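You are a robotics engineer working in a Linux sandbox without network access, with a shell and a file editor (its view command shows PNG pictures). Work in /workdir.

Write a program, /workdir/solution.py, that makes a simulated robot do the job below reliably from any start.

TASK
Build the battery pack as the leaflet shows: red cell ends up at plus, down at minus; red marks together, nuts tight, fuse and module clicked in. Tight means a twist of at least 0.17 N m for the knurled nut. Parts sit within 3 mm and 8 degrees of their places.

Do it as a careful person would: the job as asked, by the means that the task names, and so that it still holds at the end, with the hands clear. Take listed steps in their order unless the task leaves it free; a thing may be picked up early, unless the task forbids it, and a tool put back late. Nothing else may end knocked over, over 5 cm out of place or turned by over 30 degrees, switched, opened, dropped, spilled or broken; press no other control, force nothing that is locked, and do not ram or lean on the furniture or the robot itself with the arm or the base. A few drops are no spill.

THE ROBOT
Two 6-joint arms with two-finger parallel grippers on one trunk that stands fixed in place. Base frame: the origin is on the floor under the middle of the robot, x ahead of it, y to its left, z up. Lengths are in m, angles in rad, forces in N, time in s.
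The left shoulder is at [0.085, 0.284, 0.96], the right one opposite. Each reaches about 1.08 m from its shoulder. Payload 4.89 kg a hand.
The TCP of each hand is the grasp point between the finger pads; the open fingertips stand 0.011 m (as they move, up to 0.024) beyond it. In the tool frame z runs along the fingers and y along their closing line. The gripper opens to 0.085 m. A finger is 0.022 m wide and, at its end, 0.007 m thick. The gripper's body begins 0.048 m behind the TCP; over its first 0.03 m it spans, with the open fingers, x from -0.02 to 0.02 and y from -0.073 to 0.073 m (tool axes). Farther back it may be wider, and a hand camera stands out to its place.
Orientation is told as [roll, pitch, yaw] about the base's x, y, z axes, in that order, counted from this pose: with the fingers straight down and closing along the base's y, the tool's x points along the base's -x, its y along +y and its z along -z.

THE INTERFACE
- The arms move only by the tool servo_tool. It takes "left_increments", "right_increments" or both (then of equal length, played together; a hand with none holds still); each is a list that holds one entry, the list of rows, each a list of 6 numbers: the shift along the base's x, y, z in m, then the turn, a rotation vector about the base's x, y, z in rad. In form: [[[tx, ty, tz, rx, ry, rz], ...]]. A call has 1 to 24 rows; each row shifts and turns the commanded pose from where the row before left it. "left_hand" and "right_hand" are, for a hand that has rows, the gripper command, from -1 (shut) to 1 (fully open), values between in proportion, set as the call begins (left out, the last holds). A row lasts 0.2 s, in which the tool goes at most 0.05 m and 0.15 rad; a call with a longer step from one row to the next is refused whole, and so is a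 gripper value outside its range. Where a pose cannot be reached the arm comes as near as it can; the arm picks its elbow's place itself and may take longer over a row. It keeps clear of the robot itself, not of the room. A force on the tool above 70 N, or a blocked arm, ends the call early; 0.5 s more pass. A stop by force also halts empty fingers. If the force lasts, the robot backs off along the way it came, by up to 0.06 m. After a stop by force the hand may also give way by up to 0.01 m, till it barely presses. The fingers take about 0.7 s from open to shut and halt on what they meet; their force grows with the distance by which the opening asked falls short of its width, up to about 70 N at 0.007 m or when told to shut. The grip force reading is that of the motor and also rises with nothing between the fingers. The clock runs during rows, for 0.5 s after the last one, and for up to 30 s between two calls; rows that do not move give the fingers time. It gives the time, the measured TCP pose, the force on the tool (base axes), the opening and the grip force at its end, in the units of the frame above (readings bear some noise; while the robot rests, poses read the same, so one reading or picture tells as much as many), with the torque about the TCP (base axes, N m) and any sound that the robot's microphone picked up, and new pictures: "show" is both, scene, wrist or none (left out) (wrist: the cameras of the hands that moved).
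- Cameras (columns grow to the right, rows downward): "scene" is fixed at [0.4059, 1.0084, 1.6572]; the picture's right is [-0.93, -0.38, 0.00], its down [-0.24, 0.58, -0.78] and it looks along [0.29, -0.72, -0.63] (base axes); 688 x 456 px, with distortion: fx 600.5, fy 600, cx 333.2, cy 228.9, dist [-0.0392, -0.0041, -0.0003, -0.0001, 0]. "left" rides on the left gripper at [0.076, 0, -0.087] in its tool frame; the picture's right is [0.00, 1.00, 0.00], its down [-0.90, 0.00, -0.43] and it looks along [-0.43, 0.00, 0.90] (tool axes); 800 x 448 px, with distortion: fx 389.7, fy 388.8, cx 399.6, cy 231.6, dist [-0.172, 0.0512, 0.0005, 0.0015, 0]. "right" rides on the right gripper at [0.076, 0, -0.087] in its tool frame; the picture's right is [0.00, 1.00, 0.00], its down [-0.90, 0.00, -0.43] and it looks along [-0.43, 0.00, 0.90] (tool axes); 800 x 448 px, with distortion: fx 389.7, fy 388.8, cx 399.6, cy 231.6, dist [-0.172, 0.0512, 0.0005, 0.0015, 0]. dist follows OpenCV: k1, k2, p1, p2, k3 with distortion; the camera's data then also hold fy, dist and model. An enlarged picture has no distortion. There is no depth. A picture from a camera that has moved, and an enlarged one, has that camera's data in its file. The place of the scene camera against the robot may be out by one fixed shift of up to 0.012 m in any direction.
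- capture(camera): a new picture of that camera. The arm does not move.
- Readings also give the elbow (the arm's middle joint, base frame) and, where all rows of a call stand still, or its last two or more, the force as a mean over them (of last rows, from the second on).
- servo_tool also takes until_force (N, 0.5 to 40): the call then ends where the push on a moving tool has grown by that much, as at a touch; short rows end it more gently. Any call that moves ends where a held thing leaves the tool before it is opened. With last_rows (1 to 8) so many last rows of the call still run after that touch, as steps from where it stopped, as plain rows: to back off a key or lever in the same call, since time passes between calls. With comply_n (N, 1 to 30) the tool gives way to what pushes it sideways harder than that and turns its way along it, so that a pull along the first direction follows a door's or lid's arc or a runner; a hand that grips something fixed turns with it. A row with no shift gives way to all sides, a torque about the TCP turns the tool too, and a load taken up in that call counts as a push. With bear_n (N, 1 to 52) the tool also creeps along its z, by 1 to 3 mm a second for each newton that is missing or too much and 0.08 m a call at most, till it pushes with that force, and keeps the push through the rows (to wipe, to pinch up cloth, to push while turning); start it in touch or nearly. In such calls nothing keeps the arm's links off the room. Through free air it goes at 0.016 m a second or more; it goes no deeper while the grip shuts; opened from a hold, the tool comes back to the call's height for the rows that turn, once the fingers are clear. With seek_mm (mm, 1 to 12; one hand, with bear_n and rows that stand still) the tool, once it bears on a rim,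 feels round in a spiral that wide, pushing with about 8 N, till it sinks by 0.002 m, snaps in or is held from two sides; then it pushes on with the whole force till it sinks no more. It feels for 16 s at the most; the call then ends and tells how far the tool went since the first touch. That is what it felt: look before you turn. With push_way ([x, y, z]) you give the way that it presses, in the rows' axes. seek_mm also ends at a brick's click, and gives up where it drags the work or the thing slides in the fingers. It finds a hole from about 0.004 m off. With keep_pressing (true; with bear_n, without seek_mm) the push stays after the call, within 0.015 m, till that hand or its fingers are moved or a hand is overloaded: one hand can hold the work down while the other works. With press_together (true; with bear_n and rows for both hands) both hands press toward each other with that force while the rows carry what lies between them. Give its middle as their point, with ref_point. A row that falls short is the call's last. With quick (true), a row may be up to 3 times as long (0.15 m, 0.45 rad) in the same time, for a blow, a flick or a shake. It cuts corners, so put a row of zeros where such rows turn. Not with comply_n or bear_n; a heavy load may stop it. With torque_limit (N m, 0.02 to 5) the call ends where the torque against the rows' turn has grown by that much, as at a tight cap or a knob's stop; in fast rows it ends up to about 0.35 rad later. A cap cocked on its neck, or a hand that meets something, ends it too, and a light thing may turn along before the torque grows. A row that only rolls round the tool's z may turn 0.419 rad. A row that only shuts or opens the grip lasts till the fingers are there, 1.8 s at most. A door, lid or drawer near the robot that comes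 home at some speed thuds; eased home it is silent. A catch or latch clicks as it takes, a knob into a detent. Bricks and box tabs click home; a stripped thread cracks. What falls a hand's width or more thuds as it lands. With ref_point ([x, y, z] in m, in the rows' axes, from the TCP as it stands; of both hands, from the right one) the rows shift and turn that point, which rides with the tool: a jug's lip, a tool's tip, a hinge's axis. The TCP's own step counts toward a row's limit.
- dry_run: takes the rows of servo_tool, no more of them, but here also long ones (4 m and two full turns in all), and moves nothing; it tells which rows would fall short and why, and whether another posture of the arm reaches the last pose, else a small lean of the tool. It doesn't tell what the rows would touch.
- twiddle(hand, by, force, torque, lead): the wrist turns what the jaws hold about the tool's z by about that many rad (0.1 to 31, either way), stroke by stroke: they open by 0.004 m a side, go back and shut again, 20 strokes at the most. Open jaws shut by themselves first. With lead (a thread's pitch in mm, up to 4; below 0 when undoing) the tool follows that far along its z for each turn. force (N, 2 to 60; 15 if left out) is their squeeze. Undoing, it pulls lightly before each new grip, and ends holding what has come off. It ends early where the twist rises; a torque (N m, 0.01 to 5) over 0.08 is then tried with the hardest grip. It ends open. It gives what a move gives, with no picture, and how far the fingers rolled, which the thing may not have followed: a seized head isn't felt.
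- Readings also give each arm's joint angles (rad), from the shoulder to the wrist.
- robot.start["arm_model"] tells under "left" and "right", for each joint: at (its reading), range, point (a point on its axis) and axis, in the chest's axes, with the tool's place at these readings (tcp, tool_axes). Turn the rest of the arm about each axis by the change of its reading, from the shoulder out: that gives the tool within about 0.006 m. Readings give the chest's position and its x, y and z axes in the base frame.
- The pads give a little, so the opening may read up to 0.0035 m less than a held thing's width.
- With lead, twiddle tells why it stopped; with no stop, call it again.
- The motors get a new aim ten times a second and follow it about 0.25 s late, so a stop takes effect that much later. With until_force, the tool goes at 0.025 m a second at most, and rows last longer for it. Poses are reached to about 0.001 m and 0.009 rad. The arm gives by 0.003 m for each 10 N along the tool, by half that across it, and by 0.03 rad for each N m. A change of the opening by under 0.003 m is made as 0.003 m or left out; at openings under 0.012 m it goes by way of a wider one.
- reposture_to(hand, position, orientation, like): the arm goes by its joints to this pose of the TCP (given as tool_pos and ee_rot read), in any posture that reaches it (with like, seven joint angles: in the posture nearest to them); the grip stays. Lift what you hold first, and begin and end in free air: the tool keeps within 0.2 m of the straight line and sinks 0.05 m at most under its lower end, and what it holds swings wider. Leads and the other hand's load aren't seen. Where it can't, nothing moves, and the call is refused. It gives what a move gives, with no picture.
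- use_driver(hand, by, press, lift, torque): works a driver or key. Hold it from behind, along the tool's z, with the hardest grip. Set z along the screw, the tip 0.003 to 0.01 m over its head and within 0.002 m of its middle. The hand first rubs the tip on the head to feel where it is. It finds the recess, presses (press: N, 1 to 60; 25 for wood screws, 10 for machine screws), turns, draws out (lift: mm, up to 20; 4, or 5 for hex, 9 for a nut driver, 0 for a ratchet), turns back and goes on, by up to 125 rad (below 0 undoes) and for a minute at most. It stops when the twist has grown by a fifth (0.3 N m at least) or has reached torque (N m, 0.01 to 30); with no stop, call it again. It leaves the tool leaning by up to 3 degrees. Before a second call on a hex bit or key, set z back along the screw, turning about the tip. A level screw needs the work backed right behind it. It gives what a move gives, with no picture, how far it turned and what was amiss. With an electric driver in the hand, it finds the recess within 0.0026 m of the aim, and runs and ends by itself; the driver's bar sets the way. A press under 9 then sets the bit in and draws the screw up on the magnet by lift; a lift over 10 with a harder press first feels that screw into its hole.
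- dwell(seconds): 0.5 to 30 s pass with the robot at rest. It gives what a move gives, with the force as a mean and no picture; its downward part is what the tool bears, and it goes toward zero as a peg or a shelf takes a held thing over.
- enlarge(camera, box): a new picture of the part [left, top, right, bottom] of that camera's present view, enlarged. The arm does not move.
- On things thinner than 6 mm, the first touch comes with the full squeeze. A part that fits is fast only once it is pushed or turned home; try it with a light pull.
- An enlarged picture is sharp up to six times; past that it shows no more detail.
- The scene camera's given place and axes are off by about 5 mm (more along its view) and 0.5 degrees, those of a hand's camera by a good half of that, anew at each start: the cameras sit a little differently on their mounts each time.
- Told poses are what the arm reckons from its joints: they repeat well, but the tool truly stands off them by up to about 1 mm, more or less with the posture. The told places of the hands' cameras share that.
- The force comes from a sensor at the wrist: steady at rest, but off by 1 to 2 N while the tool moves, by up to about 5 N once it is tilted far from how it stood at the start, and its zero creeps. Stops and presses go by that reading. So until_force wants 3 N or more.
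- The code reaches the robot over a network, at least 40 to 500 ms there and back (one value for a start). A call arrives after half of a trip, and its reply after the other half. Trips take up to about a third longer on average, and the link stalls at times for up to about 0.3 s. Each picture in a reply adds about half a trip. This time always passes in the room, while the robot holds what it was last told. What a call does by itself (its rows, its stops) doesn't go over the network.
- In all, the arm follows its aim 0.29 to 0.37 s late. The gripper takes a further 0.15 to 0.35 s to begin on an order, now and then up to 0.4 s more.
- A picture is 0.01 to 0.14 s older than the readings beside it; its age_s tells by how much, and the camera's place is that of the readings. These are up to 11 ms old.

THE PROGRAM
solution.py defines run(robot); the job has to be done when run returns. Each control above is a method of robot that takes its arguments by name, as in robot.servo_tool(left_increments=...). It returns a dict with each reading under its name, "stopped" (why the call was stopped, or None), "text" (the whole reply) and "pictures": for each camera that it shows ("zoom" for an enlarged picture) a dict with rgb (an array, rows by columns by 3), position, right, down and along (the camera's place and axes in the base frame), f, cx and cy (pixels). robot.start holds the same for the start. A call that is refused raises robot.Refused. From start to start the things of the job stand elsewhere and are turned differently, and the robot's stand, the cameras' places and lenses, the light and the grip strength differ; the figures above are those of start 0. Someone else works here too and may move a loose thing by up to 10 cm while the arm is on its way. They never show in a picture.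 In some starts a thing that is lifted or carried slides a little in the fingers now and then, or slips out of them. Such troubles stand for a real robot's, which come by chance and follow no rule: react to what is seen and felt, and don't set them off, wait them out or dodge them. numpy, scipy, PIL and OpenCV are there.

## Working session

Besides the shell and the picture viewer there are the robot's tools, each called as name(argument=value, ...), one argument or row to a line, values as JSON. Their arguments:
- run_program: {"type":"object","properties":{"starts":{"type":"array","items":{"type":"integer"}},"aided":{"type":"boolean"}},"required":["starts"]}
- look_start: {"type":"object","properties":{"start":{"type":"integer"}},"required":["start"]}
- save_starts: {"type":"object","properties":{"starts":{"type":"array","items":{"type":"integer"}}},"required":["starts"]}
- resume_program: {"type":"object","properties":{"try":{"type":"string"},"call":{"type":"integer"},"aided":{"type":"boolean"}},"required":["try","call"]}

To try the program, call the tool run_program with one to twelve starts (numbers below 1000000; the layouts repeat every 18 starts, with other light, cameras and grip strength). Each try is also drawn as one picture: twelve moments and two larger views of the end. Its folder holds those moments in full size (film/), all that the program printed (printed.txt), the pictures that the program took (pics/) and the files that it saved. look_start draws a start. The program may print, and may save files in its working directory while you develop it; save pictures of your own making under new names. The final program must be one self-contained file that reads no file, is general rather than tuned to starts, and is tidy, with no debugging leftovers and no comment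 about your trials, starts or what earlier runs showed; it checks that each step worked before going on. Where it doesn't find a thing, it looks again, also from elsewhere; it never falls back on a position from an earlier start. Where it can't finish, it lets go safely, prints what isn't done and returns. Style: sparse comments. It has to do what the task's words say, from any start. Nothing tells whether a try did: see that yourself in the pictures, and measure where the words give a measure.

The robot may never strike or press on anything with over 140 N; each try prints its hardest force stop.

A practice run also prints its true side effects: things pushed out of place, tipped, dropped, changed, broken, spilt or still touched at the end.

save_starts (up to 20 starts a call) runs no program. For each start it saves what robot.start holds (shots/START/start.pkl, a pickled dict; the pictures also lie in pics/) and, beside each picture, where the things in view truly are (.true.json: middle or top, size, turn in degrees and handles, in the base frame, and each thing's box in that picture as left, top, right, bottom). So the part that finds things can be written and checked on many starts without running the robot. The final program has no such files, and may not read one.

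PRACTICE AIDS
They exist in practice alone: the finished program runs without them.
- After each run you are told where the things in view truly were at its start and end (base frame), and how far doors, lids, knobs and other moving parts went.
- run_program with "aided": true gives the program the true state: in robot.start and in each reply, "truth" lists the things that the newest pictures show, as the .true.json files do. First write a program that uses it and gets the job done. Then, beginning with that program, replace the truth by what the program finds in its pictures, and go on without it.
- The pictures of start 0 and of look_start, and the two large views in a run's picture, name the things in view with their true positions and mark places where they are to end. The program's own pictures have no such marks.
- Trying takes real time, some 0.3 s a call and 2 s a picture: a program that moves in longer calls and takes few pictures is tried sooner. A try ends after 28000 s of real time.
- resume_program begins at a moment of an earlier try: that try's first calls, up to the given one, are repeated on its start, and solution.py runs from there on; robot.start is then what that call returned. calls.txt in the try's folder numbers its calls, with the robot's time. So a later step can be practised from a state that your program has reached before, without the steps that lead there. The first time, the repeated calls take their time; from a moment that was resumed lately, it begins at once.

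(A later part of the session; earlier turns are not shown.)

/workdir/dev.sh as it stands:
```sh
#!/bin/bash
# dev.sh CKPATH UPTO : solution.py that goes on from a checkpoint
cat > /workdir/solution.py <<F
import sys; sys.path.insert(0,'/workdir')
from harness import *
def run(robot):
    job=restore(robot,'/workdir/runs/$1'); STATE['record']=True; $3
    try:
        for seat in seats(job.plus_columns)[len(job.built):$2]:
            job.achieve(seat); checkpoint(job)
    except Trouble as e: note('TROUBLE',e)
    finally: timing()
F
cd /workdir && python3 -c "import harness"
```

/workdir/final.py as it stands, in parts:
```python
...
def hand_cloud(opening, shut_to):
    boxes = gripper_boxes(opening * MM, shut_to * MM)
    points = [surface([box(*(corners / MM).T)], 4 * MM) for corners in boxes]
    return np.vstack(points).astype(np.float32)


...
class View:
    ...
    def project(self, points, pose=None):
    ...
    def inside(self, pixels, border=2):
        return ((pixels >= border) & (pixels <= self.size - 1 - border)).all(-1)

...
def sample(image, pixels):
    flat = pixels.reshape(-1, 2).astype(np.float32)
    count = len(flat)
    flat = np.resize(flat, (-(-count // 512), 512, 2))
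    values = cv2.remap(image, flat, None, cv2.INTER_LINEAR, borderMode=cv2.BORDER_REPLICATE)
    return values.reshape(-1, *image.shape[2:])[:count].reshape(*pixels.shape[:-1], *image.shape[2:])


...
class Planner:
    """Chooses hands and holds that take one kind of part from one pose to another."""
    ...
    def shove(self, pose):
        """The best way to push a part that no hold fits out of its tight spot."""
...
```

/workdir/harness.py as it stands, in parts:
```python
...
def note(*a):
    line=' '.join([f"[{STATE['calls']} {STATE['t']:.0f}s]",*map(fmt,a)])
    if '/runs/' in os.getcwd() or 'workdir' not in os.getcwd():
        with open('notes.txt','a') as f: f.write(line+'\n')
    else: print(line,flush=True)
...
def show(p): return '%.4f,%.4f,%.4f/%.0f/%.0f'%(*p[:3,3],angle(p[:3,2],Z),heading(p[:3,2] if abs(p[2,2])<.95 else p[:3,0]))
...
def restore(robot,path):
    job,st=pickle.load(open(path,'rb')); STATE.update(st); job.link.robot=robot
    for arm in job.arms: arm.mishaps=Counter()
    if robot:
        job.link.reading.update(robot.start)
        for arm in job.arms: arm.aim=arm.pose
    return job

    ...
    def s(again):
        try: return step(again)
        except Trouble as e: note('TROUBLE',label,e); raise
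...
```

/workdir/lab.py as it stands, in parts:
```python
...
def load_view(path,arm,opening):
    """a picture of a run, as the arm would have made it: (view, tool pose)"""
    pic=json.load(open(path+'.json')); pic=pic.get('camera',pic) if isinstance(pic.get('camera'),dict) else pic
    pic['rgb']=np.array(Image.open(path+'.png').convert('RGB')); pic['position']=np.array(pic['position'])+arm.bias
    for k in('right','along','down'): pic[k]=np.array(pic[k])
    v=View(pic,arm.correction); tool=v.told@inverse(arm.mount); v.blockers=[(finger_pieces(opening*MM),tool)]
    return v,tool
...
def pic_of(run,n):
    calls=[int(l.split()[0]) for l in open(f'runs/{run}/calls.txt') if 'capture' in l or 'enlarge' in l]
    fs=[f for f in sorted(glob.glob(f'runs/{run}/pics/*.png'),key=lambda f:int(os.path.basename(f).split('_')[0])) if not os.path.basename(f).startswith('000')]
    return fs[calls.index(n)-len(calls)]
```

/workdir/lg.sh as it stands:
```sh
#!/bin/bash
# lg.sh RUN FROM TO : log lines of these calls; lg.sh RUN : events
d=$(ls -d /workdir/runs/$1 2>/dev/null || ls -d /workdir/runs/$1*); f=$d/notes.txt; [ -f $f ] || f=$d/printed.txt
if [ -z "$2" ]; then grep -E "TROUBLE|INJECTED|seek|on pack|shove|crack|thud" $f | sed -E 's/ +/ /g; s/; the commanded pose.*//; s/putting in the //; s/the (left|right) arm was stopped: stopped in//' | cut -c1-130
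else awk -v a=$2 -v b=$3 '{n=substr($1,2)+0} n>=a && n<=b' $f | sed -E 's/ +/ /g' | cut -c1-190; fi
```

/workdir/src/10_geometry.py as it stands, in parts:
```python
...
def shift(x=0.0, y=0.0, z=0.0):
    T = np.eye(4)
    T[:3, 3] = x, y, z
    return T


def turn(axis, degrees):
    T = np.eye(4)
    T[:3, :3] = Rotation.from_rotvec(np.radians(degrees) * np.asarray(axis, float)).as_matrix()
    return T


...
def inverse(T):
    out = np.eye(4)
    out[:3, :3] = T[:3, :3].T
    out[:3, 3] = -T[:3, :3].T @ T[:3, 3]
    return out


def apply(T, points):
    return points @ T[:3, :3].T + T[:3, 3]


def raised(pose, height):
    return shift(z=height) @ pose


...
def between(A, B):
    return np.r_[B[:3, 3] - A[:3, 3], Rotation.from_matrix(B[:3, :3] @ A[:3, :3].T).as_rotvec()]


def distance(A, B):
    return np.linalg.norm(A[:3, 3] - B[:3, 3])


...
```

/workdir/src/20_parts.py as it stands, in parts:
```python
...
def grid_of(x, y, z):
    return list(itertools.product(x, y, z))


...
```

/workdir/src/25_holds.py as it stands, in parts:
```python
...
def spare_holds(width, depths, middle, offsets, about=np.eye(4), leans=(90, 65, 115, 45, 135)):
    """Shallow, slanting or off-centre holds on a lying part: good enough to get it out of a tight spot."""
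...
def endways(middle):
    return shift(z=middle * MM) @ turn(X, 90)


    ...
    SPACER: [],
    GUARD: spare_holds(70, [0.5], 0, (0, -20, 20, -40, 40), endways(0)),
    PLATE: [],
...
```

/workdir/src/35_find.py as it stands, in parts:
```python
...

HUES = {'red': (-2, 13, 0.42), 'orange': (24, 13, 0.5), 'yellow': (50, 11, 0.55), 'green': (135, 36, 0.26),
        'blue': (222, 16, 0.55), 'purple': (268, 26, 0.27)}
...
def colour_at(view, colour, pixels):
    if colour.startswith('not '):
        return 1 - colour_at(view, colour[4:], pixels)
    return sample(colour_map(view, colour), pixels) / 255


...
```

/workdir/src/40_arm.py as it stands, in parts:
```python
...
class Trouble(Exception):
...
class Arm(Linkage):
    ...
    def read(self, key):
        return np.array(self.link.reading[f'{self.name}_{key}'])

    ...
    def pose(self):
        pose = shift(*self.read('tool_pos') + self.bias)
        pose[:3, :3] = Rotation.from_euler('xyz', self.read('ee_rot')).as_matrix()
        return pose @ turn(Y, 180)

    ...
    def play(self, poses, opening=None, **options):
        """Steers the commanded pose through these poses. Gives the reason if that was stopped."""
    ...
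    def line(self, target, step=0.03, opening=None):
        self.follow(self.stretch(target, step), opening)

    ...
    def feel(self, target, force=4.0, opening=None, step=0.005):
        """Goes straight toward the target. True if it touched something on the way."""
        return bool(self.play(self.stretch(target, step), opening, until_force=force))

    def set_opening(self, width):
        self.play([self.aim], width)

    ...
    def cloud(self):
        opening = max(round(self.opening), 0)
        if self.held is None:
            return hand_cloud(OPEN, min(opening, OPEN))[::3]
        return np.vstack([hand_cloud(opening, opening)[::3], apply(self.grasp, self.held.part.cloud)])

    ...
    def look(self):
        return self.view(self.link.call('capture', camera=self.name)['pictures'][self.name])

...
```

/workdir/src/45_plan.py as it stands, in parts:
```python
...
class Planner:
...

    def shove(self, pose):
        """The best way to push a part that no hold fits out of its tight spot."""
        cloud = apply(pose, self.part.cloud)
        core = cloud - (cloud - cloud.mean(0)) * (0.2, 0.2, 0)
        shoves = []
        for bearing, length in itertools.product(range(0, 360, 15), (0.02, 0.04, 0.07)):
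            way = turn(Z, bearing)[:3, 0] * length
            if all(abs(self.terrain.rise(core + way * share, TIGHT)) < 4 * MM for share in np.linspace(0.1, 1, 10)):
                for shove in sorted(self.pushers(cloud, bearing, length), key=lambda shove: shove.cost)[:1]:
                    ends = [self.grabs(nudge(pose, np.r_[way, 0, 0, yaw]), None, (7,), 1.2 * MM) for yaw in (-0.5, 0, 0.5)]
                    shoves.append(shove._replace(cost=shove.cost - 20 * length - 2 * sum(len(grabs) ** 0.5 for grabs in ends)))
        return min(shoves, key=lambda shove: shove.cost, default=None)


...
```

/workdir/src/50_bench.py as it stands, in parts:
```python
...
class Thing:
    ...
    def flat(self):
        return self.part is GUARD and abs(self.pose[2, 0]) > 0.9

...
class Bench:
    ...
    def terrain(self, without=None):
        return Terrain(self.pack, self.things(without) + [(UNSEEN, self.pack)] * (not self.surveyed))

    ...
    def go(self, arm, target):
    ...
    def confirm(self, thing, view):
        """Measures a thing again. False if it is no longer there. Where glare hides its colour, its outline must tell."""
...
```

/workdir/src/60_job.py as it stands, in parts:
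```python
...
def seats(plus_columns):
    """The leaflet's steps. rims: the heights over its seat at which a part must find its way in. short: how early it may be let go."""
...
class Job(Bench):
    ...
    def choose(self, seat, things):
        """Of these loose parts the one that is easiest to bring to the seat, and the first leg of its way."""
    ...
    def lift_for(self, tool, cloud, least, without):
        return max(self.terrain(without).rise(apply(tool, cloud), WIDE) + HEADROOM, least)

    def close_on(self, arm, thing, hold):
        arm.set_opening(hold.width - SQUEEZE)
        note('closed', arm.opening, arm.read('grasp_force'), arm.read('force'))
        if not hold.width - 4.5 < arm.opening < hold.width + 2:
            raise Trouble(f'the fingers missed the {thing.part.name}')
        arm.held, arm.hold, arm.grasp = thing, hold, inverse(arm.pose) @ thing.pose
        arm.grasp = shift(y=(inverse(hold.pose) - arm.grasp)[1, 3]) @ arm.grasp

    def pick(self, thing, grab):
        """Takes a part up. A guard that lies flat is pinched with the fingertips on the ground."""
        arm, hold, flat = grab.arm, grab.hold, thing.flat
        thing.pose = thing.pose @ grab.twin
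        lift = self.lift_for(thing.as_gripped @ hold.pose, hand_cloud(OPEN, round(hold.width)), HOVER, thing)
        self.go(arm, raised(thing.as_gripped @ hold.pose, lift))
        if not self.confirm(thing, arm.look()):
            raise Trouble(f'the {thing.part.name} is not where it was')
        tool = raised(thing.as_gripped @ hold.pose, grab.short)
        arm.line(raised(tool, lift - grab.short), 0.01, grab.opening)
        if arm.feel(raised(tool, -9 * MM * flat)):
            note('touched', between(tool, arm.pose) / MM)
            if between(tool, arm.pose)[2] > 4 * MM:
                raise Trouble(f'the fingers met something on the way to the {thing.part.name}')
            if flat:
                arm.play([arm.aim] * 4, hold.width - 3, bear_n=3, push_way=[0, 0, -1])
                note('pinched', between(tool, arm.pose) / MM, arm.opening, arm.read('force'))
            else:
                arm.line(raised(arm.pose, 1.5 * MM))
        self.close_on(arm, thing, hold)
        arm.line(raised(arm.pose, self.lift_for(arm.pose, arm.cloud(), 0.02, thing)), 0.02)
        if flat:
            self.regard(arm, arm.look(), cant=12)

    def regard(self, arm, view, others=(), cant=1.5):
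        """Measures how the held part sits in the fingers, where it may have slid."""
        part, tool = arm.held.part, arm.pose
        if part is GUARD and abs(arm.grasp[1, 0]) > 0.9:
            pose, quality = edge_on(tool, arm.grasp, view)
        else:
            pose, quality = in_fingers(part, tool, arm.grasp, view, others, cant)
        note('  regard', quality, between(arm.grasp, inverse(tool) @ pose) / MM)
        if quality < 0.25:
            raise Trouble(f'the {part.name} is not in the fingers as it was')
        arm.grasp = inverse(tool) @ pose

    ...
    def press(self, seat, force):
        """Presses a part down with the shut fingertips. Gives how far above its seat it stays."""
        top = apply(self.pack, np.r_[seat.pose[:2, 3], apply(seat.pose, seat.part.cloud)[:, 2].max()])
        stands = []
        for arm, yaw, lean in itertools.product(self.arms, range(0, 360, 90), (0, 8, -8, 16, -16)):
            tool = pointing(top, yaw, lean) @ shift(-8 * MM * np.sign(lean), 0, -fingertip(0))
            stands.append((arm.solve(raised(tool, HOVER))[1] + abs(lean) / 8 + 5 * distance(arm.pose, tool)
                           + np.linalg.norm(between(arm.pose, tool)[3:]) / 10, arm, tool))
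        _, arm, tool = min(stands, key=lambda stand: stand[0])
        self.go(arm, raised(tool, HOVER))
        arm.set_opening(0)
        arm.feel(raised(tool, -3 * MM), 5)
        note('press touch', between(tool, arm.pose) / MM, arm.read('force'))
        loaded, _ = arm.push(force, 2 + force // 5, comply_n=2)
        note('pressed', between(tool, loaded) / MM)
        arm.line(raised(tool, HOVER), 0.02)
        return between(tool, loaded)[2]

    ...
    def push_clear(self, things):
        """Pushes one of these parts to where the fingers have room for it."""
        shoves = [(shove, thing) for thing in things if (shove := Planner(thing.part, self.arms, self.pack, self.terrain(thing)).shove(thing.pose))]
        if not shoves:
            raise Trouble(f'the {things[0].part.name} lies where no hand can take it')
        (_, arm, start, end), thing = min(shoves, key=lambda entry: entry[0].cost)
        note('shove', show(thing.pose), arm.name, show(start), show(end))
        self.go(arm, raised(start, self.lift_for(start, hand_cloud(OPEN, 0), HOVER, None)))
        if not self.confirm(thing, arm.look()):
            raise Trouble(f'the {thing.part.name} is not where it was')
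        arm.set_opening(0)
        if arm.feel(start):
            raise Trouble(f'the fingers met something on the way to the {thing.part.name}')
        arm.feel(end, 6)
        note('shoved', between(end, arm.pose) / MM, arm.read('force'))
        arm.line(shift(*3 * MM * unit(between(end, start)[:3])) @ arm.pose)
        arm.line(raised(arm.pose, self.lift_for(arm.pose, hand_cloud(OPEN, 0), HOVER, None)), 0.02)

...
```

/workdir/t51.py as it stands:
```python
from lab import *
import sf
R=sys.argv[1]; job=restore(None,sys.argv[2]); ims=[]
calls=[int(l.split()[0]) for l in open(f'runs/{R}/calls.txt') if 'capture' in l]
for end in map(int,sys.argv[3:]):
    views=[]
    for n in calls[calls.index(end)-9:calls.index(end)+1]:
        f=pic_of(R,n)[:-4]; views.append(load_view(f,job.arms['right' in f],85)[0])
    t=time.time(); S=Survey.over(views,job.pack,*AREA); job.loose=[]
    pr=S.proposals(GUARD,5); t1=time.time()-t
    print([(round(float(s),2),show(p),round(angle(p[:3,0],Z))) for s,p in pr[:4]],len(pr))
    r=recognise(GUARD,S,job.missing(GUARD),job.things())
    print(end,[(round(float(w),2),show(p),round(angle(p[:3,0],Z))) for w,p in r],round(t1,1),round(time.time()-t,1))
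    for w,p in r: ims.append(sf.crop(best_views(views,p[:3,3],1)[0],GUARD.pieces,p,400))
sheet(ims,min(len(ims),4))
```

View /workdir/pics/a.png

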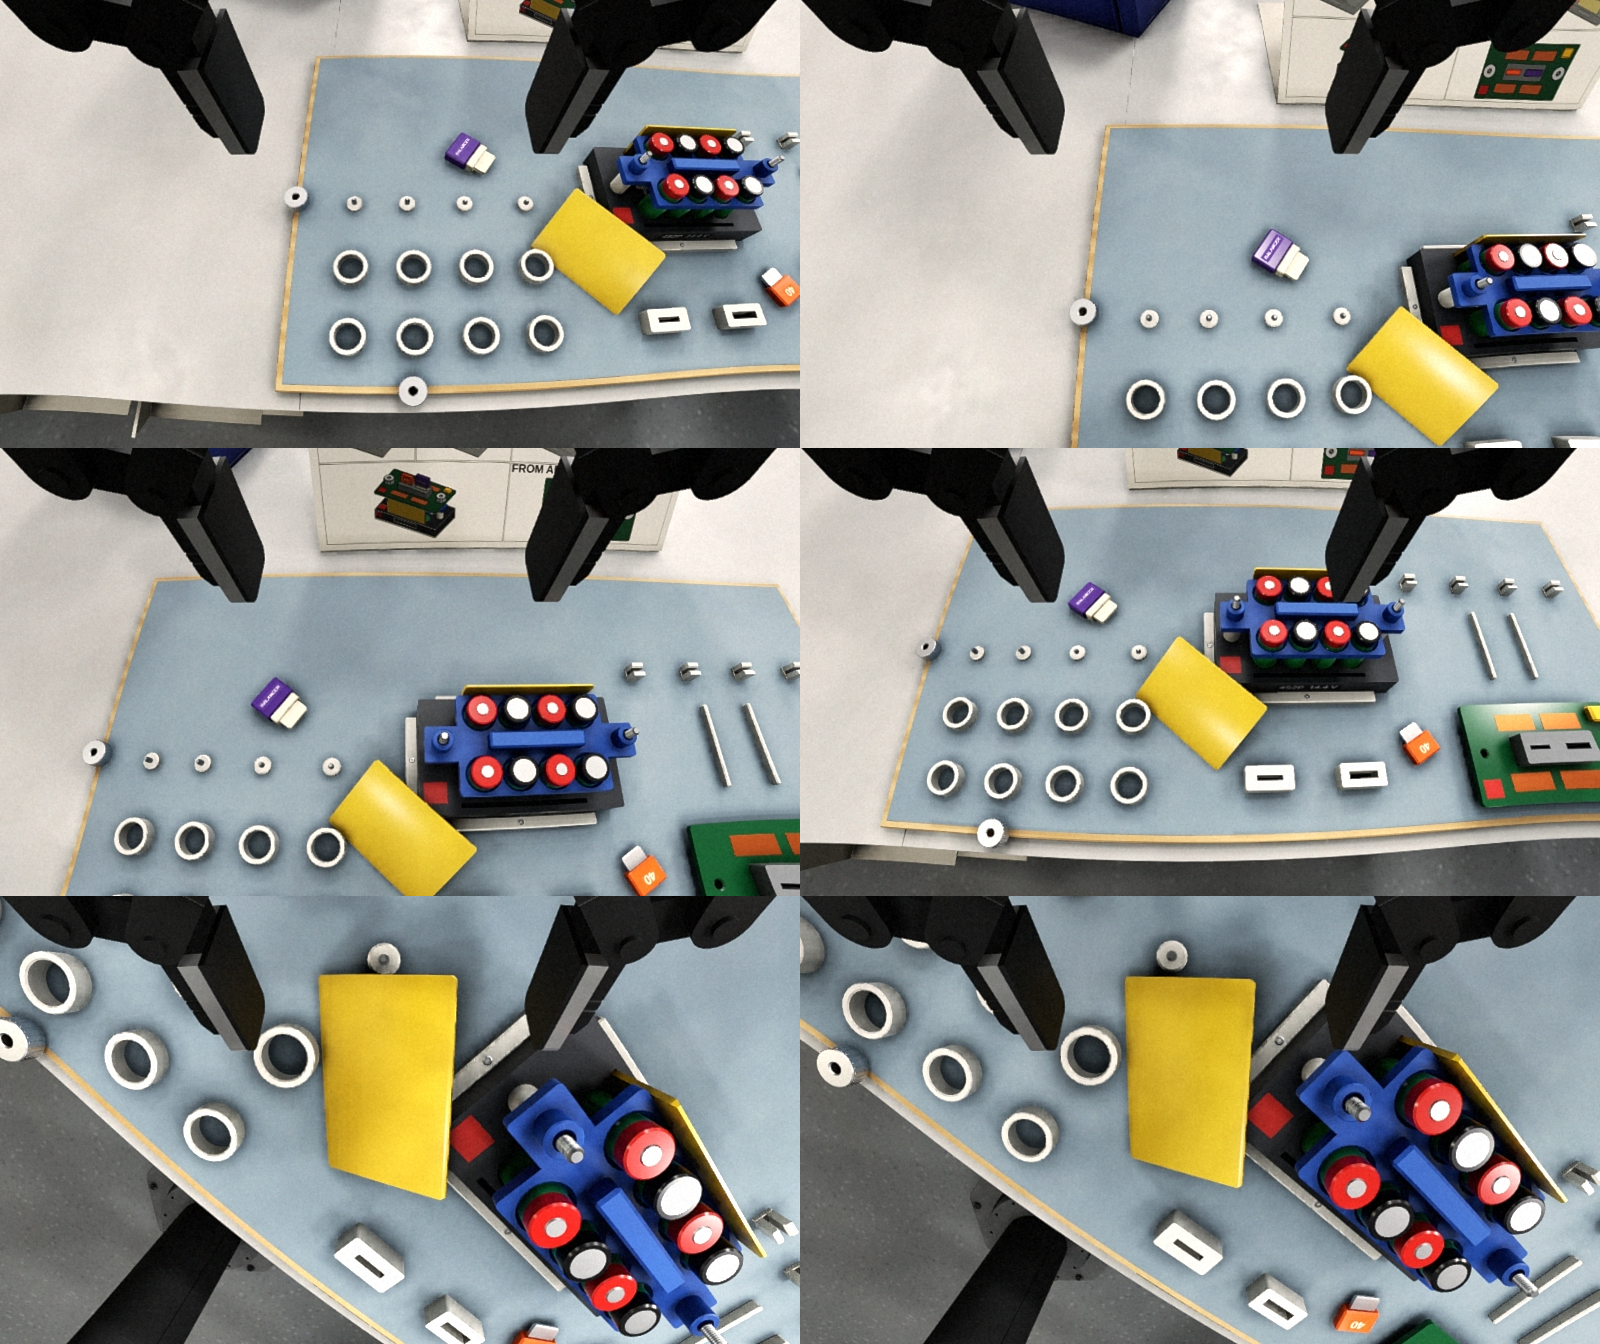

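```bash
cd /workdir && sed -i 's/^    views=\[\]/    views=[]; end=max(c for c in calls if c<=end)/' t51.py && python3 t51.py 032_start45 runs/032_start45/ck522.pkl 551 573 626 657 688 717 757 891
```

```text
[(0.65, '0.8698,-0.2521,0.7599/75/54', 165), (0.61, '0.8638,-0.2561,0.7684/60/54', 150), (0.59, '0.8818,-0.2460,0.7509/90/-132', 180), (0.59, '0.8698,-0.2501,0.7638/90/66', 165)] 45
545 [(0.56, '0.8722,-0.2504,0.7634/80/56', 167)] 6.0 28.5
[(0.7, '0.8698,-0.2521,0.7599/75/54', 165), (0.65, '0.8798,-0.2480,0.7509/90/-126', 180), (0.64, '0.8698,-0.2561,0.7638/90/48', 165), (0.62, '0.8598,-0.2521,0.7684/60/54', 150)] 45
573 [(0.61, '0.8722,-0.2500,0.7627/78/55', 165)] 5.2 14.1
[(0.94, '0.7176,0.0678,0.7684/60/-42', 150), (0.84, '0.7176,0.0718,0.7599/75/-42', 165), (0.75, '0.7156,0.0738,0.7638/90/-48', 165), (0.75, '0.7256,0.0638,0.7509/90/138', 180)] 45
626 [(0.88, '0.7200,0.0684,0.7670/59/-44', 149)] 6.5 13.4
[(0.95, '0.7196,0.0678,0.7684/60/-42', 150), (0.84, '0.7196,0.0698,0.7599/75/-42', 165), (0.77, '0.7156,0.0698,0.7756/45/-42', 135), (0.73, '0.7176,0.0698,0.7638/90/-42', 165)] 45
657 [(0.86, '0.7196,0.0683,0.7675/59/-43', 149)] 6.8 11.4
[(0.95, '0.7196,0.0678,0.7684/60/-42', 150), (0.83, '0.7196,0.0678,0.7599/75/-42', 165), (0.76, '0.7176,0.0698,0.7638/90/-42', 165), (0.72, '0.7276,0.0618,0.7509/90/138', 180)] 45
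688 [(0.86, '0.7200,0.0683,0.7668/59/-42', 149)] 5.9 12.6
[(0.94, '0.7336,0.0819,0.7684/60/-42', 150), (0.83, '0.7336,0.0879,0.7599/75/-42', 165), (0.75, '0.7436,0.0799,0.7509/90/138', 180), (0.75, '0.7316,0.0879,0.7638/90/-48', 165)] 45
717 [(0.84, '0.7356,0.0832,0.7673/58/-44', 148)] 5.9 13.5
[(0.94, '0.7316,0.0799,0.7684/60/-48', 150), (0.84, '0.7336,0.0839,0.7599/75/-48', 165), (0.76, '0.7316,0.0819,0.7638/90/-48', 165), (0.76, '0.7416,0.0759,0.7509/90/132', 180)] 45
757 [(0.88, '0.7332,0.0809,0.7670/59/-50', 149)] 6.8 9.5
[(0.93, '0.7296,0.0779,0.7684/60/-54', 150), (0.82, '0.7296,0.0839,0.7599/75/-48', 165), (0.74, '0.7396,0.0719,0.7509/90/126', 180), (0.74, '0.7296,0.0799,0.7638/90/-48', 165)] 45
891 [(0.84, '0.7335,0.0783,0.7671/59/-54', 149)] 4.6 7.0
```

View /workdir/pics/a.png

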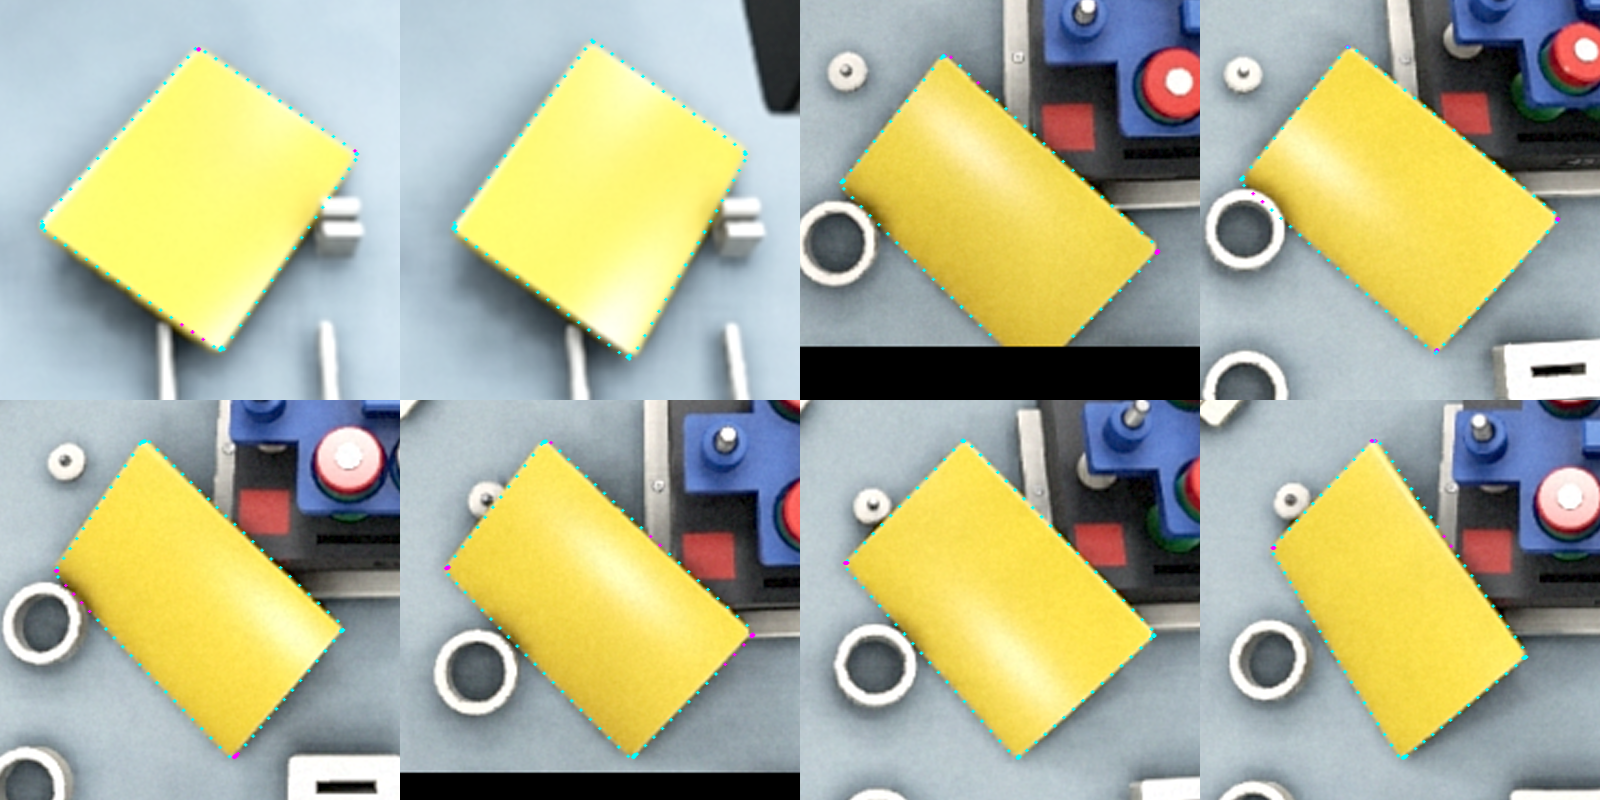

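```bash
cd /workdir && cat > t52.py <<'E'
from lab import *
R='032_start45'; job=restore(None,'runs/032_start45/ck522.pkl')
calls=[int(l.split()[0]) for l in open(f'runs/{R}/calls.txt') if 'capture' in l]
for end in (457,486,545,573):
    end=max(c for c in calls if c<=end)
    for n in calls[calls.index(end)-3:calls.index(end)+1]:
        f=pic_of(R,n)[:-4]; v=load_view(f,job.arms['right' in f],85)[0]
        pts=np.array(grid_of(np.linspace(.855,.89,5),np.linspace(-.27,-.235,5),[.763])); px=v.project(pts)
        if v.inside(px).all():
            c=sample(v.smooth,px); hsv=cv2.cvtColor(c[None]/255,cv2.COLOR_RGB2HSV)[0]
            print(n,np.median(c,0).round(),np.percentile(hsv[:,0],[10,50,90]).round(),np.percentile(hsv[:,1],[10,50,90]).round(2),colour_at(v,'yellow',px).mean().round(2))
E
python3 t52.py
```

```text
450 [49. 49. 22.] [ 48.  52. 198.] [0.23 0.42 0.83] 0.44
452 [74. 74. 33.] [ 48.  52. 201.] [0.23 0.46 0.8 ] 0.43
454 [60. 72. 56.] [ 52.  60. 200.] [0.22 0.35 0.61] 0.16
456 [40. 39. 28.] [ 48. 190. 198.] [0.21 0.28 0.76] 0.18
479 [39. 36. 26.] [ 48.  63. 211.] [0.15 0.24 0.8 ] 0.41
481 [76. 75. 39.] [ 48.  48. 201.] [0.22 0.62 0.76] 0.56
483 [130. 110.  66.] [ 49.  53. 199.] [0.24 0.43 0.66] 0.21
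485 [40. 48. 23.] [ 48.  72. 200.] [0.24 0.34 0.82] 0.27
539 [255. 244. 143.] [53. 54. 60.] [0.21 0.44 0.59] 0.25
541 [255. 253.  97.] [59. 59. 60.] [0.56 0.62 0.64] 0.67
543 [246. 232.  95.] [ 55.  57. 185.] [0.05 0.56 0.64] 0.51
545 [252. 232.  77.] [ 53.  54. 205.] [0.11 0.65 0.7 ] 0.62
567 [255. 247. 182.] [52. 54. 60.] [0.09 0.29 0.47] 0.06
569 [255. 248. 100.] [57. 58. 58.] [0.53 0.61 0.64] 0.79
571 [247. 228.  83.] [53. 53. 53.] [0.62 0.66 0.69] 0.99
573 [244. 225.  76.] [53. 53. 53.] [0.6  0.69 0.7 ] 0.95
```

```bash
cd /workdir && sed -i "s/'yellow': (50, 11, 0.55)/'yellow': (53, 14, 0.47)/" src/35_find.py && python3 t51.py 032_start45 runs/032_start45/ck522.pkl 551 573 626 | grep -v '^\[' ; cat tsurvey.py; ls data | tr '\n' ' '; cat > t53.py <<'E'
from lab import *
job=restore(None,'runs/032_start45/ck522.pkl'); seat=seats(job.plus_columns)[12]
for xy,yaw in (((.72,.0684),-44),((.7335,.0783),-54)):
    th=Thing(GUARD,shift(*xy,.767)@turn(Z,yaw)@turn(Y,59)); job.loose=[t for t in job.loose if t.part is not GUARD]+[th]
    t=time.time(); c=job.choose(seat,[th]); print(c and c[0].cost,round(time.time()-t,1))
    t=time.time(); s=Planner(GUARD,job.arms,job.pack,job.terrain(th)).shove(th.pose); print(s and (s.cost,s.arm.name,show(s.start),show(s.end)),round(time.time()-t,1))
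E
python3 t53.py
```

```text
545 [(0.72, '0.8724,-0.2504,0.7632/80/56', 167)] 6.9 12.1
573 [(0.72, '0.8716,-0.2499,0.7636/80/55', 167)] 6.6 10.3
626 [(0.89, '0.7201,0.0684,0.7670/58/-44', 148)] 7.1 13.9
"""offline survey test on data/s*.pkl"""
from lab import *
import harness
NAMES={'battery cell':CELL,'nylon sleeve':SLEEVE,'knurled nut':NUT,'cell spacer':SPACER,'contact plate':PLATE,'side guard':GUARD}
class B(Bench):
    def __init__(s,pack): s.pack=pack; s.arms=[]; s.loose=[]; s.built=[]
    def close_ups(s,*a): return []
log=[]
harness.note=lambda *a: log.append(a) if a[0]=='spot' else None
_rec=harness.recognise
def rec(part,*a):
    r=_rec(part,*a); W[part.name]=min([w for w,_ in r],default=0); return r
harness.recognise=rec
for s in sys.argv[1:]:
    views,pack,truth=pickle.load(open(f'data/s{s}.pkl','rb')); b=B(pack); t=time.time(); W={}; log.clear()
    b.find_coloured(views); t1=time.time(); b.find_plain(views)
    def err(th):
        c=[np.array(t['centre']) for t in truth if NAMES.get(t['name']) is th.part]
        return min((np.linalg.norm((x-th.pose[:3,3])[:2]) for x in c),default=0)*1000
    print(s,'missing',[p.name for p in KIT for _ in range(b.missing(p))],'worst',{k:round(float(w),2) for k,w in W.items()},'off',[(th.part.name,round(err(th))) for th in b.loose if err(th)>3],
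          'tilts',[(th.part.name,round(min(angle(th.pose[:3,2],Z)%90,90-angle(th.pose[:3,2],Z)%90))) for th in b.loose if 3<angle(th.pose[:3,2],Z)%90<87],f'{t1-t:.0f}+{time.time()-t1:.0f}s',flush=True)
s0.pkl s12.pkl s13.pkl s16.pkl s17.pkl s2.pkl s3.pkl s4.pkl s5.pkl s6.pkl s8.pkl s9.pkl None 0.2
(np.float64(-0.32313303544164207), 'left', '0.6415,0.0476,0.7759/180/-165', '0.6608,0.0527,0.7759/180/-165') 0.4
None 0.2
(np.float64(-0.3294161772855587), 'left', '0.6525,0.0785,0.7759/180/180', '0.6725,0.0785,0.7759/180/180') 0.5
```

```bash
cd /workdir && python3 - <<'E'
def sub(p,a,b):
    s=open(p).read(); assert s.count(a)==1,(p,a,s.count(a)); open(p,'w').write(s.replace(a,b))
sub('src/50_bench.py','self.part is GUARD and abs(self.pose[2, 0]) > 0.9','self.part is GUARD and abs(self.pose[2, 0]) > 0.78')
s=open('src/60_job.py').read()
a=s.index('    def pick(self, thing, grab):'); b=s.index('    def regard(self')
s=s[:a]+'''    def reach_for(self, thing, grab):
        """Brings the open fingers round a part. Gives whether they came to rest on something."""
        arm, hold = grab.arm, grab.hold
        thing.pose = thing.pose @ grab.twin
        lift = self.lift_for(thing.as_gripped @ hold.pose, hand_cloud(OPEN, round(hold.width)), HOVER, thing)
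        self.go(arm, raised(thing.as_gripped @ hold.pose, lift))
        if not self.confirm(thing, arm.look()):
            raise Trouble(f'the {thing.part.name} is not where it was')
        tool = raised(thing.as_gripped @ hold.pose, grab.short)
        arm.line(raised(tool, lift - grab.short), 0.01, grab.opening)
        touched = arm.feel(raised(tool, -9 * MM * thing.flat))
        note('touched', touched, between(tool, arm.pose) / MM)
        if between(tool, arm.pose)[2] > 4 * MM:
            raise Trouble(f'the fingers met something on the way to the {thing.part.name}')
        return touched

    def pick(self, thing, grab):
        """Takes a part up. A lying guard is pinched by its edges, with the fingertips on the ground."""
        arm, hold = grab.arm, copy.copy(grab.hold)
        touched = self.reach_for(thing, grab)
        if thing.flat:
            hold.width = np.ptp(apply(thing.pose, GUARD.cloud) @ arm.pose[:3, 1]) / MM
        if touched and thing.flat:
            arm.play([arm.aim] * 4, hold.width - 3, bear_n=3, push_way=[0, 0, -1])
            note('pinched', arm.opening, arm.read('force'))
        elif touched:
            arm.line(raised(arm.pose, 1.5 * MM))
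        self.close_on(arm, thing, hold)
        arm.line(raised(arm.pose, self.lift_for(arm.pose, arm.cloud(), 0.02, thing)), 0.02)
        if thing.flat:
            self.regard(arm, arm.look(), cant=12)
            if abs(arm.grasp[1, 0]) > 0.25:
                raise Trouble('the guard hangs askew in the fingers')

'''+s[b:]
open('src/60_job.py','w').write(s)
sub('src/60_job.py','''        arm.set_opening(0)
        if arm.feel(start):
            raise Trouble(f'the fingers met something on the way to the {thing.part.name}')
        arm.feel(end, 6)
''','''        arm.set_opening(0)
        touched, height = arm.feel(raised(start, -5 * MM)), between(start, arm.pose)[2]
        if height > 2 * MM:
            raise Trouble(f'the fingers met something on the way to the {thing.part.name}')
        arm.line(raised(start, height + 1.5 * MM * touched))
        arm.feel(raised(end, height + 1.5 * MM * touched), 6)
''')
E
python3 t53.py; ./dev.sh 032_start45/ck522.pkl 13 "job.surveyed=False; STATE['calls']=605"; (python3 tsurvey.py 0 12 13 16 17 2 3 4 5 6 8 9 > pics/ts.txt 2>&1 &)
```

```text
None 1.6
(np.float64(-0.32313303544164207), 'left', '0.6415,0.0476,0.7759/180/-165', '0.6608,0.0527,0.7759/180/-165') 0.9
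None 1.5
(np.float64(-0.3294161772855587), 'left', '0.6525,0.0785,0.7759/180/180', '0.6725,0.0785,0.7759/180/180') 0.6
```

resume_program(
  try="032_start45",
  call=605,
)

```text
start 45: the program ran to its end; ended at 2350 s after 471 calls; force stops 0; side effects: pack board is still touched; pack guard1 is still touched; picture: runs/033_start45/film.png
truly, at the start (base frame, m): battery cell middle [0.65, 0.29, 0.785], turned -115.0 degrees; battery cell middle [0.65, 0.235, 0.785], turned -90.0 degrees; battery cell middle [0.65, 0.18, 0.785], turned -65.0 degrees; battery cell middle [0.618, 0.028, 0.785], turned 158.0 degrees; battery cell middle [0.71, 0.29, 0.785], turned -90.0 degrees; battery cell middle [0.71, 0.235, 0.785], turned -65.0 degrees; battery cell middle [0.71, 0.18, 0.785], turned -115.0 degrees; battery cell middle [0.702, 0.085, 0.785], turned -45.0 degrees; nylon sleeve middle [0.807, 0.277, 0.763], turned 59.0 degrees; side guard middle [0.861, -0.195, 0.788], turned -90.0 degrees; nylon sleeve middle [0.697, 0.337, 0.763], turned -147.0 degrees; side guard middle [0.861, -0.325, 0.788], turned -90.0 degrees; cell spacer middle [0.785, -0.26, 0.768], turned -90.0 degrees; contact plate middle [0.668, -0.26, 0.768], turned -90.0 degrees; knurled nut middle [0.607, 0.237, 0.756], turned 159.0 degrees; knurled nut middle [0.779, 0.346, 0.756], turned -70.0 degrees
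truly, at the end (base frame, m): battery cell middle [0.758, -0.069, 0.789], turned -87.0 degrees; battery cell middle [0.758, 0.009, 0.789], turned 44.0 degrees; battery cell middle [0.758, -0.043, 0.789], turned -124.0 degrees; battery cell middle [0.802, -0.069, 0.789], turned 67.0 degrees; battery cell middle [0.802, -0.017, 0.789], turned 180.0 degrees; battery cell middle [0.758, -0.017, 0.789], turned 170.0 degrees; battery cell middle [0.802, 0.009, 0.789], turned -175.0 degrees; battery cell middle [0.802, -0.043, 0.789], turned -1.0 degrees; nylon sleeve middle [0.78, -0.098, 0.791], turned 58.0 degrees; side guard middle [0.82, -0.03, 0.789], turned -90.0 degrees; nylon sleeve middle [0.78, 0.038, 0.791], turned -148.0 degrees; side guard middle [0.686, 0.073, 0.77], turned -171.0 degrees; cell spacer middle [0.781, -0.03, 0.814], turned -90.0 degrees; contact plate middle [0.667, -0.26, 0.768], turned -90.0 degrees; knurled nut middle [0.607, 0.237, 0.756], turned 159.0 degrees; knurled nut middle [0.779, 0.346, 0.756], turned -70.0 degrees
While putting in the guard at x -40: the fingers missed the guard.
While putting in the guard at x -40: the fingers missed the guard.
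While putting in the guard at x -40: the fingers missed the guard.
While putting in the guard at x -40: the fingers missed the guard.
While putting in the guard at x -40: the fingers missed the guard.
While putting in the guard at x -40: the fingers missed the guard.
While putting in the guard at x -40: the fingers missed the guard.
While putting in the guard at x -40: the fingers missed the guard.
While putting in the guard at x -40: the guard is not where it was.
While putting in the guard at x -40: the fingers missed the guard.
```

```bash
cd /workdir && ./lg.sh 033_start45 0 9999 | grep -v -E "bear|pack 0|spot|seated 0.[012]" | sed -E 's/survey .*(\(guard[^)]*\)).*/survey \1/' | head -70; cat pics/ts.txt
```

```text
[626 1297s] survey (guard 0.7196,0.0683,0.7669/60/-42)
[626 1297s] shove 0.7196,0.0683,0.7686/60/-42 left 0.6464,0.0489,0.7759/180/-165 0.6657,0.0540,0.7759/180/-165
[628 1323s] confirm guard 0.81 [ -1.5 -0.1 -0. -10. 4.7 -44.1]
[632 1331s] shoved [-0.4 -0.2 -0.9 4.9 -2.8 -1.8] [-1.6 0.1 0.7]
[656 1360s] survey (guard 0.7302,0.0760,0.7682/57/-38)
[656 1360s] shove 0.7302,0.0760,0.7699/57/-38 left 0.6523,0.0553,0.7759/180/-165 0.6716,0.0605,0.7759/180/-165
[658 1385s] confirm guard 0.74 [ -1. 0.1 -0.2 -0.5 -3.8 -42.8]
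[662 1394s] shoved [-0.1 0.8 -0.9 -1.2 -3.4 0.2] [-1.8 -1.1 0.9]
[686 1424s] survey (guard 0.7339,0.0815,0.7678/57/-40)
[686 1424s] shove 0.7339,0.0815,0.7696/57/-40 left 0.7546,0.1594,0.7759/180/-105 0.7494,0.1401,0.7759/180/-105
[688 1447s] confirm guard 0.68 [ -1.4 0.1 -0. -3.7 -4. -34. ]
[692 1456s] shoved [ 0.1 -0.1 -0.9 -4. 4.2 -5. ] [0.3 0.1 1.6]
[716 1486s] survey (guard 0.7250,0.0741,0.7665/59/-47)
[716 1486s] shove 0.7250,0.0741,0.7686/59/-47 left 0.6467,0.0533,0.7759/180/-165 0.6660,0.0585,0.7759/180/-165
[718 1515s] confirm guard 0.76 [ -0.6 0.4 0. -7.2 10.3 -26.8]
[722 1524s] shoved [-0.1 -0.1 -1.3 0. 0. 3.2] [-0.5 -0.4 1.1]
[746 1553s] survey (guard 0.7321,0.0781,0.7670/58/-47)
[746 1553s] shove 0.7321,0.0781,0.7694/58/-47 left 0.6539,0.0574,0.7759/180/-165 0.6732,0.0625,0.7759/180/-165
[748 1584s] confirm guard 0.78 [-0.3 0.4 -0. 12.1 -3.5 -3.9]
[752 1593s] shoved [-0.1 0.8 -0.6 7.3 -0.1 1.2] [-1. -0.8 0.9]
[776 1625s] survey (guard 0.7363,0.0832,0.7667/59/-51)
[776 1625s] plan guard at x -40 0.7363,0.0832,0.7693/59/-51 30.31 ((left 45 77 0.00) (right 0 84 0.00)) 0.9107,-0.0500,0.7509/90/120
[778 1657s] confirm guard 0.82 [ -0.5 0.5 -0.1 -16.1 -8.5 3.3]
[780 1662s] touched True [ 0.3 -0. -1.9 -1. 1.2 -0.8]
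[781 1665s] pinched 58.40 [-1.6 -1.4 3.4]
[782 1667s] closed 52.40 0.6 [0.1 0.2 5.6]
[782 1667s] TROUBLE putting in the guard at x -40 the fingers missed the guard
[806 1700s] survey (guard 0.7360,0.0843,0.7671/60/-47)
[806 1700s] plan guard at x -40 0.7360,0.0843,0.7684/60/-47 29.65 ((left 45 84 0.00) (right 0 84 0.00)) 0.9107,-0.0500,0.7509/90/120
[808 1731s] confirm guard 0.84 [ -0.1 -0.4 -0.1 -15.1 -24. -6. ]
[810 1736s] touched True [ 0.3 0.8 -2.5 -1.1 1.2 -2.6]
[811 1738s] pinched 58.80 [-1.9 -1.6 2.2]
[812 1740s] closed 52.40 0.1 [-0.6 -1.5 5.5]
[812 1740s] TROUBLE putting in the guard at x -40 the fingers missed the guard
[836 1772s] survey (guard 0.7352,0.0824,0.7670/58/-46)
[836 1772s] plan guard at x -40 0.7352,0.0824,0.7698/58/-46 30.83 ((left 135 84 0.00) (right 0 84 0.00)) 0.9107,-0.0500,0.7509/90/-60
[838 1804s] confirm guard 0.79 [ -0.4 -0.1 -0.1 -19.4 -11.3 1.3]
[840 1809s] touched True [ 0.8 0.8 -2.8 -0.7 -1.3 -1. ]
[841 1811s] pinched 57.60 [-2. -2.4 3.1]
[842 1812s] closed 51.60 0.1 [-1. -1.7 4.2]
[842 1812s] TROUBLE putting in the guard at x -40 the fingers missed the guard
[866 1844s] survey (guard 0.7269,0.0703,0.7672/58/-68)
[866 1844s] plan guard at x -40 0.7269,0.0703,0.7695/58/-68 28.90 ((right 45 84 0.00) (left 0 84 0.00)) 0.8804,0.2700,0.7509/90/90
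[868 1874s] confirm guard 0.74 [ -3.2 -1.9 0.1 13.6 9.5 -21.3]
[870 1879s] touched True [-0.2 0.7 -4.1 3.2 -0.5 -1.6]
[871 1881s] pinched 58.40 [-2.4 1.6 4. ]
[872 1883s] closed 54.50 0.6 [-2.4 2. 6.1]
[872 1883s] TROUBLE putting in the guard at x -40 the fingers missed the guard
[896 1916s] survey (guard 0.7343,0.0768,0.7674/59/-62)
[896 1916s] shove 0.7343,0.0768,0.7689/59/-62 left 0.8080,0.1196,0.7759/180/120 0.7474,0.0846,0.7759/180/120
[898 1942s] confirm guard 0.78 [ -0. 2.2 -0.1 4.8 -12.1 26. ]
[902 1955s] shoved [-0.8 0.4 -1. 1. -1.7 1.2] [0.4 0.3 0.5]
[926 1984s] survey (guard 0.6841,0.0730,0.7643/63/-81)
[926 1984s] plan guard at x -40 0.6841,0.0730,0.7681/63/-81 21.99 ((left 65 74 0.90) (left 65 84 0.00)) 0.8804,0.2700,0.7509/90/90
[928 2011s] confirm guard 0.51 [ 0.4 -0.7 -0. -6.5 3.6 -13.4]
[930 2016s] touched True [ 0.5 0. -2.3 1.7 0.6 1.5]
[931 2018s] pinched 61.20 [-1.2 0.8 1. ]
[932 2020s] closed 55.50 1.9 [-2.7 0.3 6.8]
[932 2020s] TROUBLE putting in the guard at x -40 the fingers missed the guard
[956 2051s] survey (guard 0.6863,0.0726,0.7639/63/-79)
[956 2051s] plan guard at x -40 0.6863,0.0726,0.7667/63/-79 20.97 ((left 90 74 0.00) (left 90 84 0.00)) 0.8804,0.2700,0.7509/90/90
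[958 2078s] confirm guard 0.86 [ -0.5 0.6 -0.2 -29.4 -16.2 -3.7]
[960 2083s] touched True [-0. -0.3 0.1 -0.8 3.9 2. ]
[961 2084s] pinched 60.00 [-0.1 -0.9 0.4]
[962 2086s] closed 54.00 3.6 [-1.1 -3.1 7.5]
[962 2086s] TROUBLE putting in the guard at x -40 the fingers missed the guard
[986 2118s] survey (guard 0.6851,0.0746,0.7654/66/-80)
[986 2118s] plan guard at x -40 0.6851,0.0746,0.7655/66/-80 21.73 ((left 45 84 0.50) (left 45 84 0.00)) 0.8804,0.2700,0.7509/90/90
[988 2147s] confirm guard 0.72 [ -2.4 0.1 -0. -19.7 2.6 -1.5]
[990 2152s] touched True [ 0.9 -0.2 -1.5 -1.9 3.1 -5.2]
0 missing ['nut'] worst {'plate': 0.95, 'spacer': 0.83, 'guard': 0.83, 'cell': 0.76, 'fuse': 0.91, 'module': 0.87} off [] tilts [('spacer', 3)] 33+19s
12 missing [] worst {'plate': 0.92, 'spacer': 0.67, 'guard': 0.79, 'cell': 0.76, 'fuse': 0.94, 'module': 0.9} off [] tilts [] 36+9s
13 missing ['sleeve'] worst {'plate': 0.91, 'spacer': 0.79, 'guard': 0.78, 'cell': 0.74, 'fuse': 0.95, 'module': 0.9} off [] tilts [] 35+17s
16 missing ['nut'] worst {'plate': 0.97, 'spacer': 0.78, 'guard': 0.84, 'cell': 0.75, 'fuse': 0.72, 'module': 0.82} off [] tilts [] 35+18s
17 missing ['nut'] worst {'plate': 0.96, 'spacer': 0.86, 'guard': 0.78, 'cell': 0.79, 'fuse': 0.91, 'module': 0.83} off [] tilts [('spacer', 4)] 37+17s
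2 missing [] worst {'plate': 0.94, 'spacer': 0.87, 'guard': 0.82, 'cell': 0.71, 'fuse': 0.91, 'module': 0.91} off [] tilts [] 50+12s
3 missing ['nut'] worst {'plate': 0.96, 'spacer': 0.85, 'guard': 0.84, 'cell': 0.76, 'fuse': 0.77, 'module': 0.93} off [] tilts [] 42+17s
4 missing [] worst {'plate': 0.91, 'spacer': 0.7, 'guard': 0.83, 'cell': 0.72, 'fuse': 0.96, 'module': 0.88} off [] tilts [] 39+10s
5 missing ['nut'] worst {'plate': 0.93, 'spacer': 0.82, 'guard': 0.78, 'cell': 0.72, 'fuse': 0.81, 'module': 0.89} off [] tilts [('nut', 4)] 40+20s
6 missing ['nut'] worst {'plate': 0.94, 'spacer': 0.73, 'guard': 0.81, 'cell': 0.75, 'fuse': 0.87, 'module': 0.84} off [] tilts [] 31+20s
8 missing ['sleeve'] worst {'plate': 0.92, 'spacer': 0.75, 'guard': 0.77, 'cell': 0.55, 'fuse': 0.88, 'module': 0.73} off [] tilts [] 38+19s
9 missing [] worst {'plate': 0.94, 'spacer': 0.73, 'guard': 0.76, 'cell': 0.73, 'fuse': 0.92, 'module': 0.83} off [] tilts [] 43+9s
```

```bash
cd /workdir && python3 - <<'E'
def sub(p,a,b):
    s=open(p).read(); assert s.count(a)==1,(p,a,s.count(a)); open(p,'w').write(s.replace(a,b))
sub('src/25_holds.py','GUARD: spare_holds(70, [0.5], 0, (0, -20, 20, -40, 40), endways(0)),','GUARD: spare_holds(70, [0.5], 0, range(-42, 43, 14), endways(0), (90, 70, 110)),')
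sub('src/45_plan.py','''    def shove(self, pose):
        """The best way to push a part that no hold fits out of its tight spot."""
        cloud = apply(pose, self.part.cloud)
''','''    def shove(self, thing):
        """The best way to push a part that no hold fits out of its tight spot."""
        cloud, pose = apply(thing.pose, self.part.cloud), thing.as_gripped
''')
sub('src/60_job.py','.shove(thing.pose))]','.shove(thing))]')
open('harness.py','a').write('''
def lay(plan):
    """lays guards down on purpose. plan: {seat index: (x, y, yaw)} in the pack frame"""
    align=Job.align
    def a(job,grab,seat):
        k=len(job.built)
        if k in plan:
            x,y,yaw=plan.pop(k); arm=grab.arm; held=arm.pose@arm.grasp
            goal=shift(*job.pack[:3,3]+(x,y,.012))@turn(Z,yaw)@turn(Y,20)@shift(*-held[:3,3])@held; tool=goal@inverse(arm.grasp)
            job.go(arm,raised(tool,.06)); arm.feel(tool); arm.set_opening(85); arm.line(raised(arm.pose,.06)); arm.held=None
            job.loose=[t for t in job.loose if distance(t.pose,held)>.1 or t.part is not GUARD]; note('INJECTED lay'); raise Trouble('injected')
        return align(job,grab,seat)
    Job.align=a
''')
E
sed -i 's/.shove(th.pose)/.shove(th)/' t53.py; python3 t53.py; ./dev.sh 028_start45/ck415.pkl 13 "lay({11:(.12,-.03,20),12:(.05,-.25,10)})"
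```

```text
None 0.9
(np.float64(-11.204556496684521), 'left', '0.5827,-0.0685,0.7774/140/-135', '0.6322,-0.0190,0.7774/140/-135') 1.0
None 0.7
(np.float64(-10.92379153606547), 'left', '0.8128,0.1148,0.7782/160/120', '0.7522,0.0798,0.7782/160/120') 1.6
```

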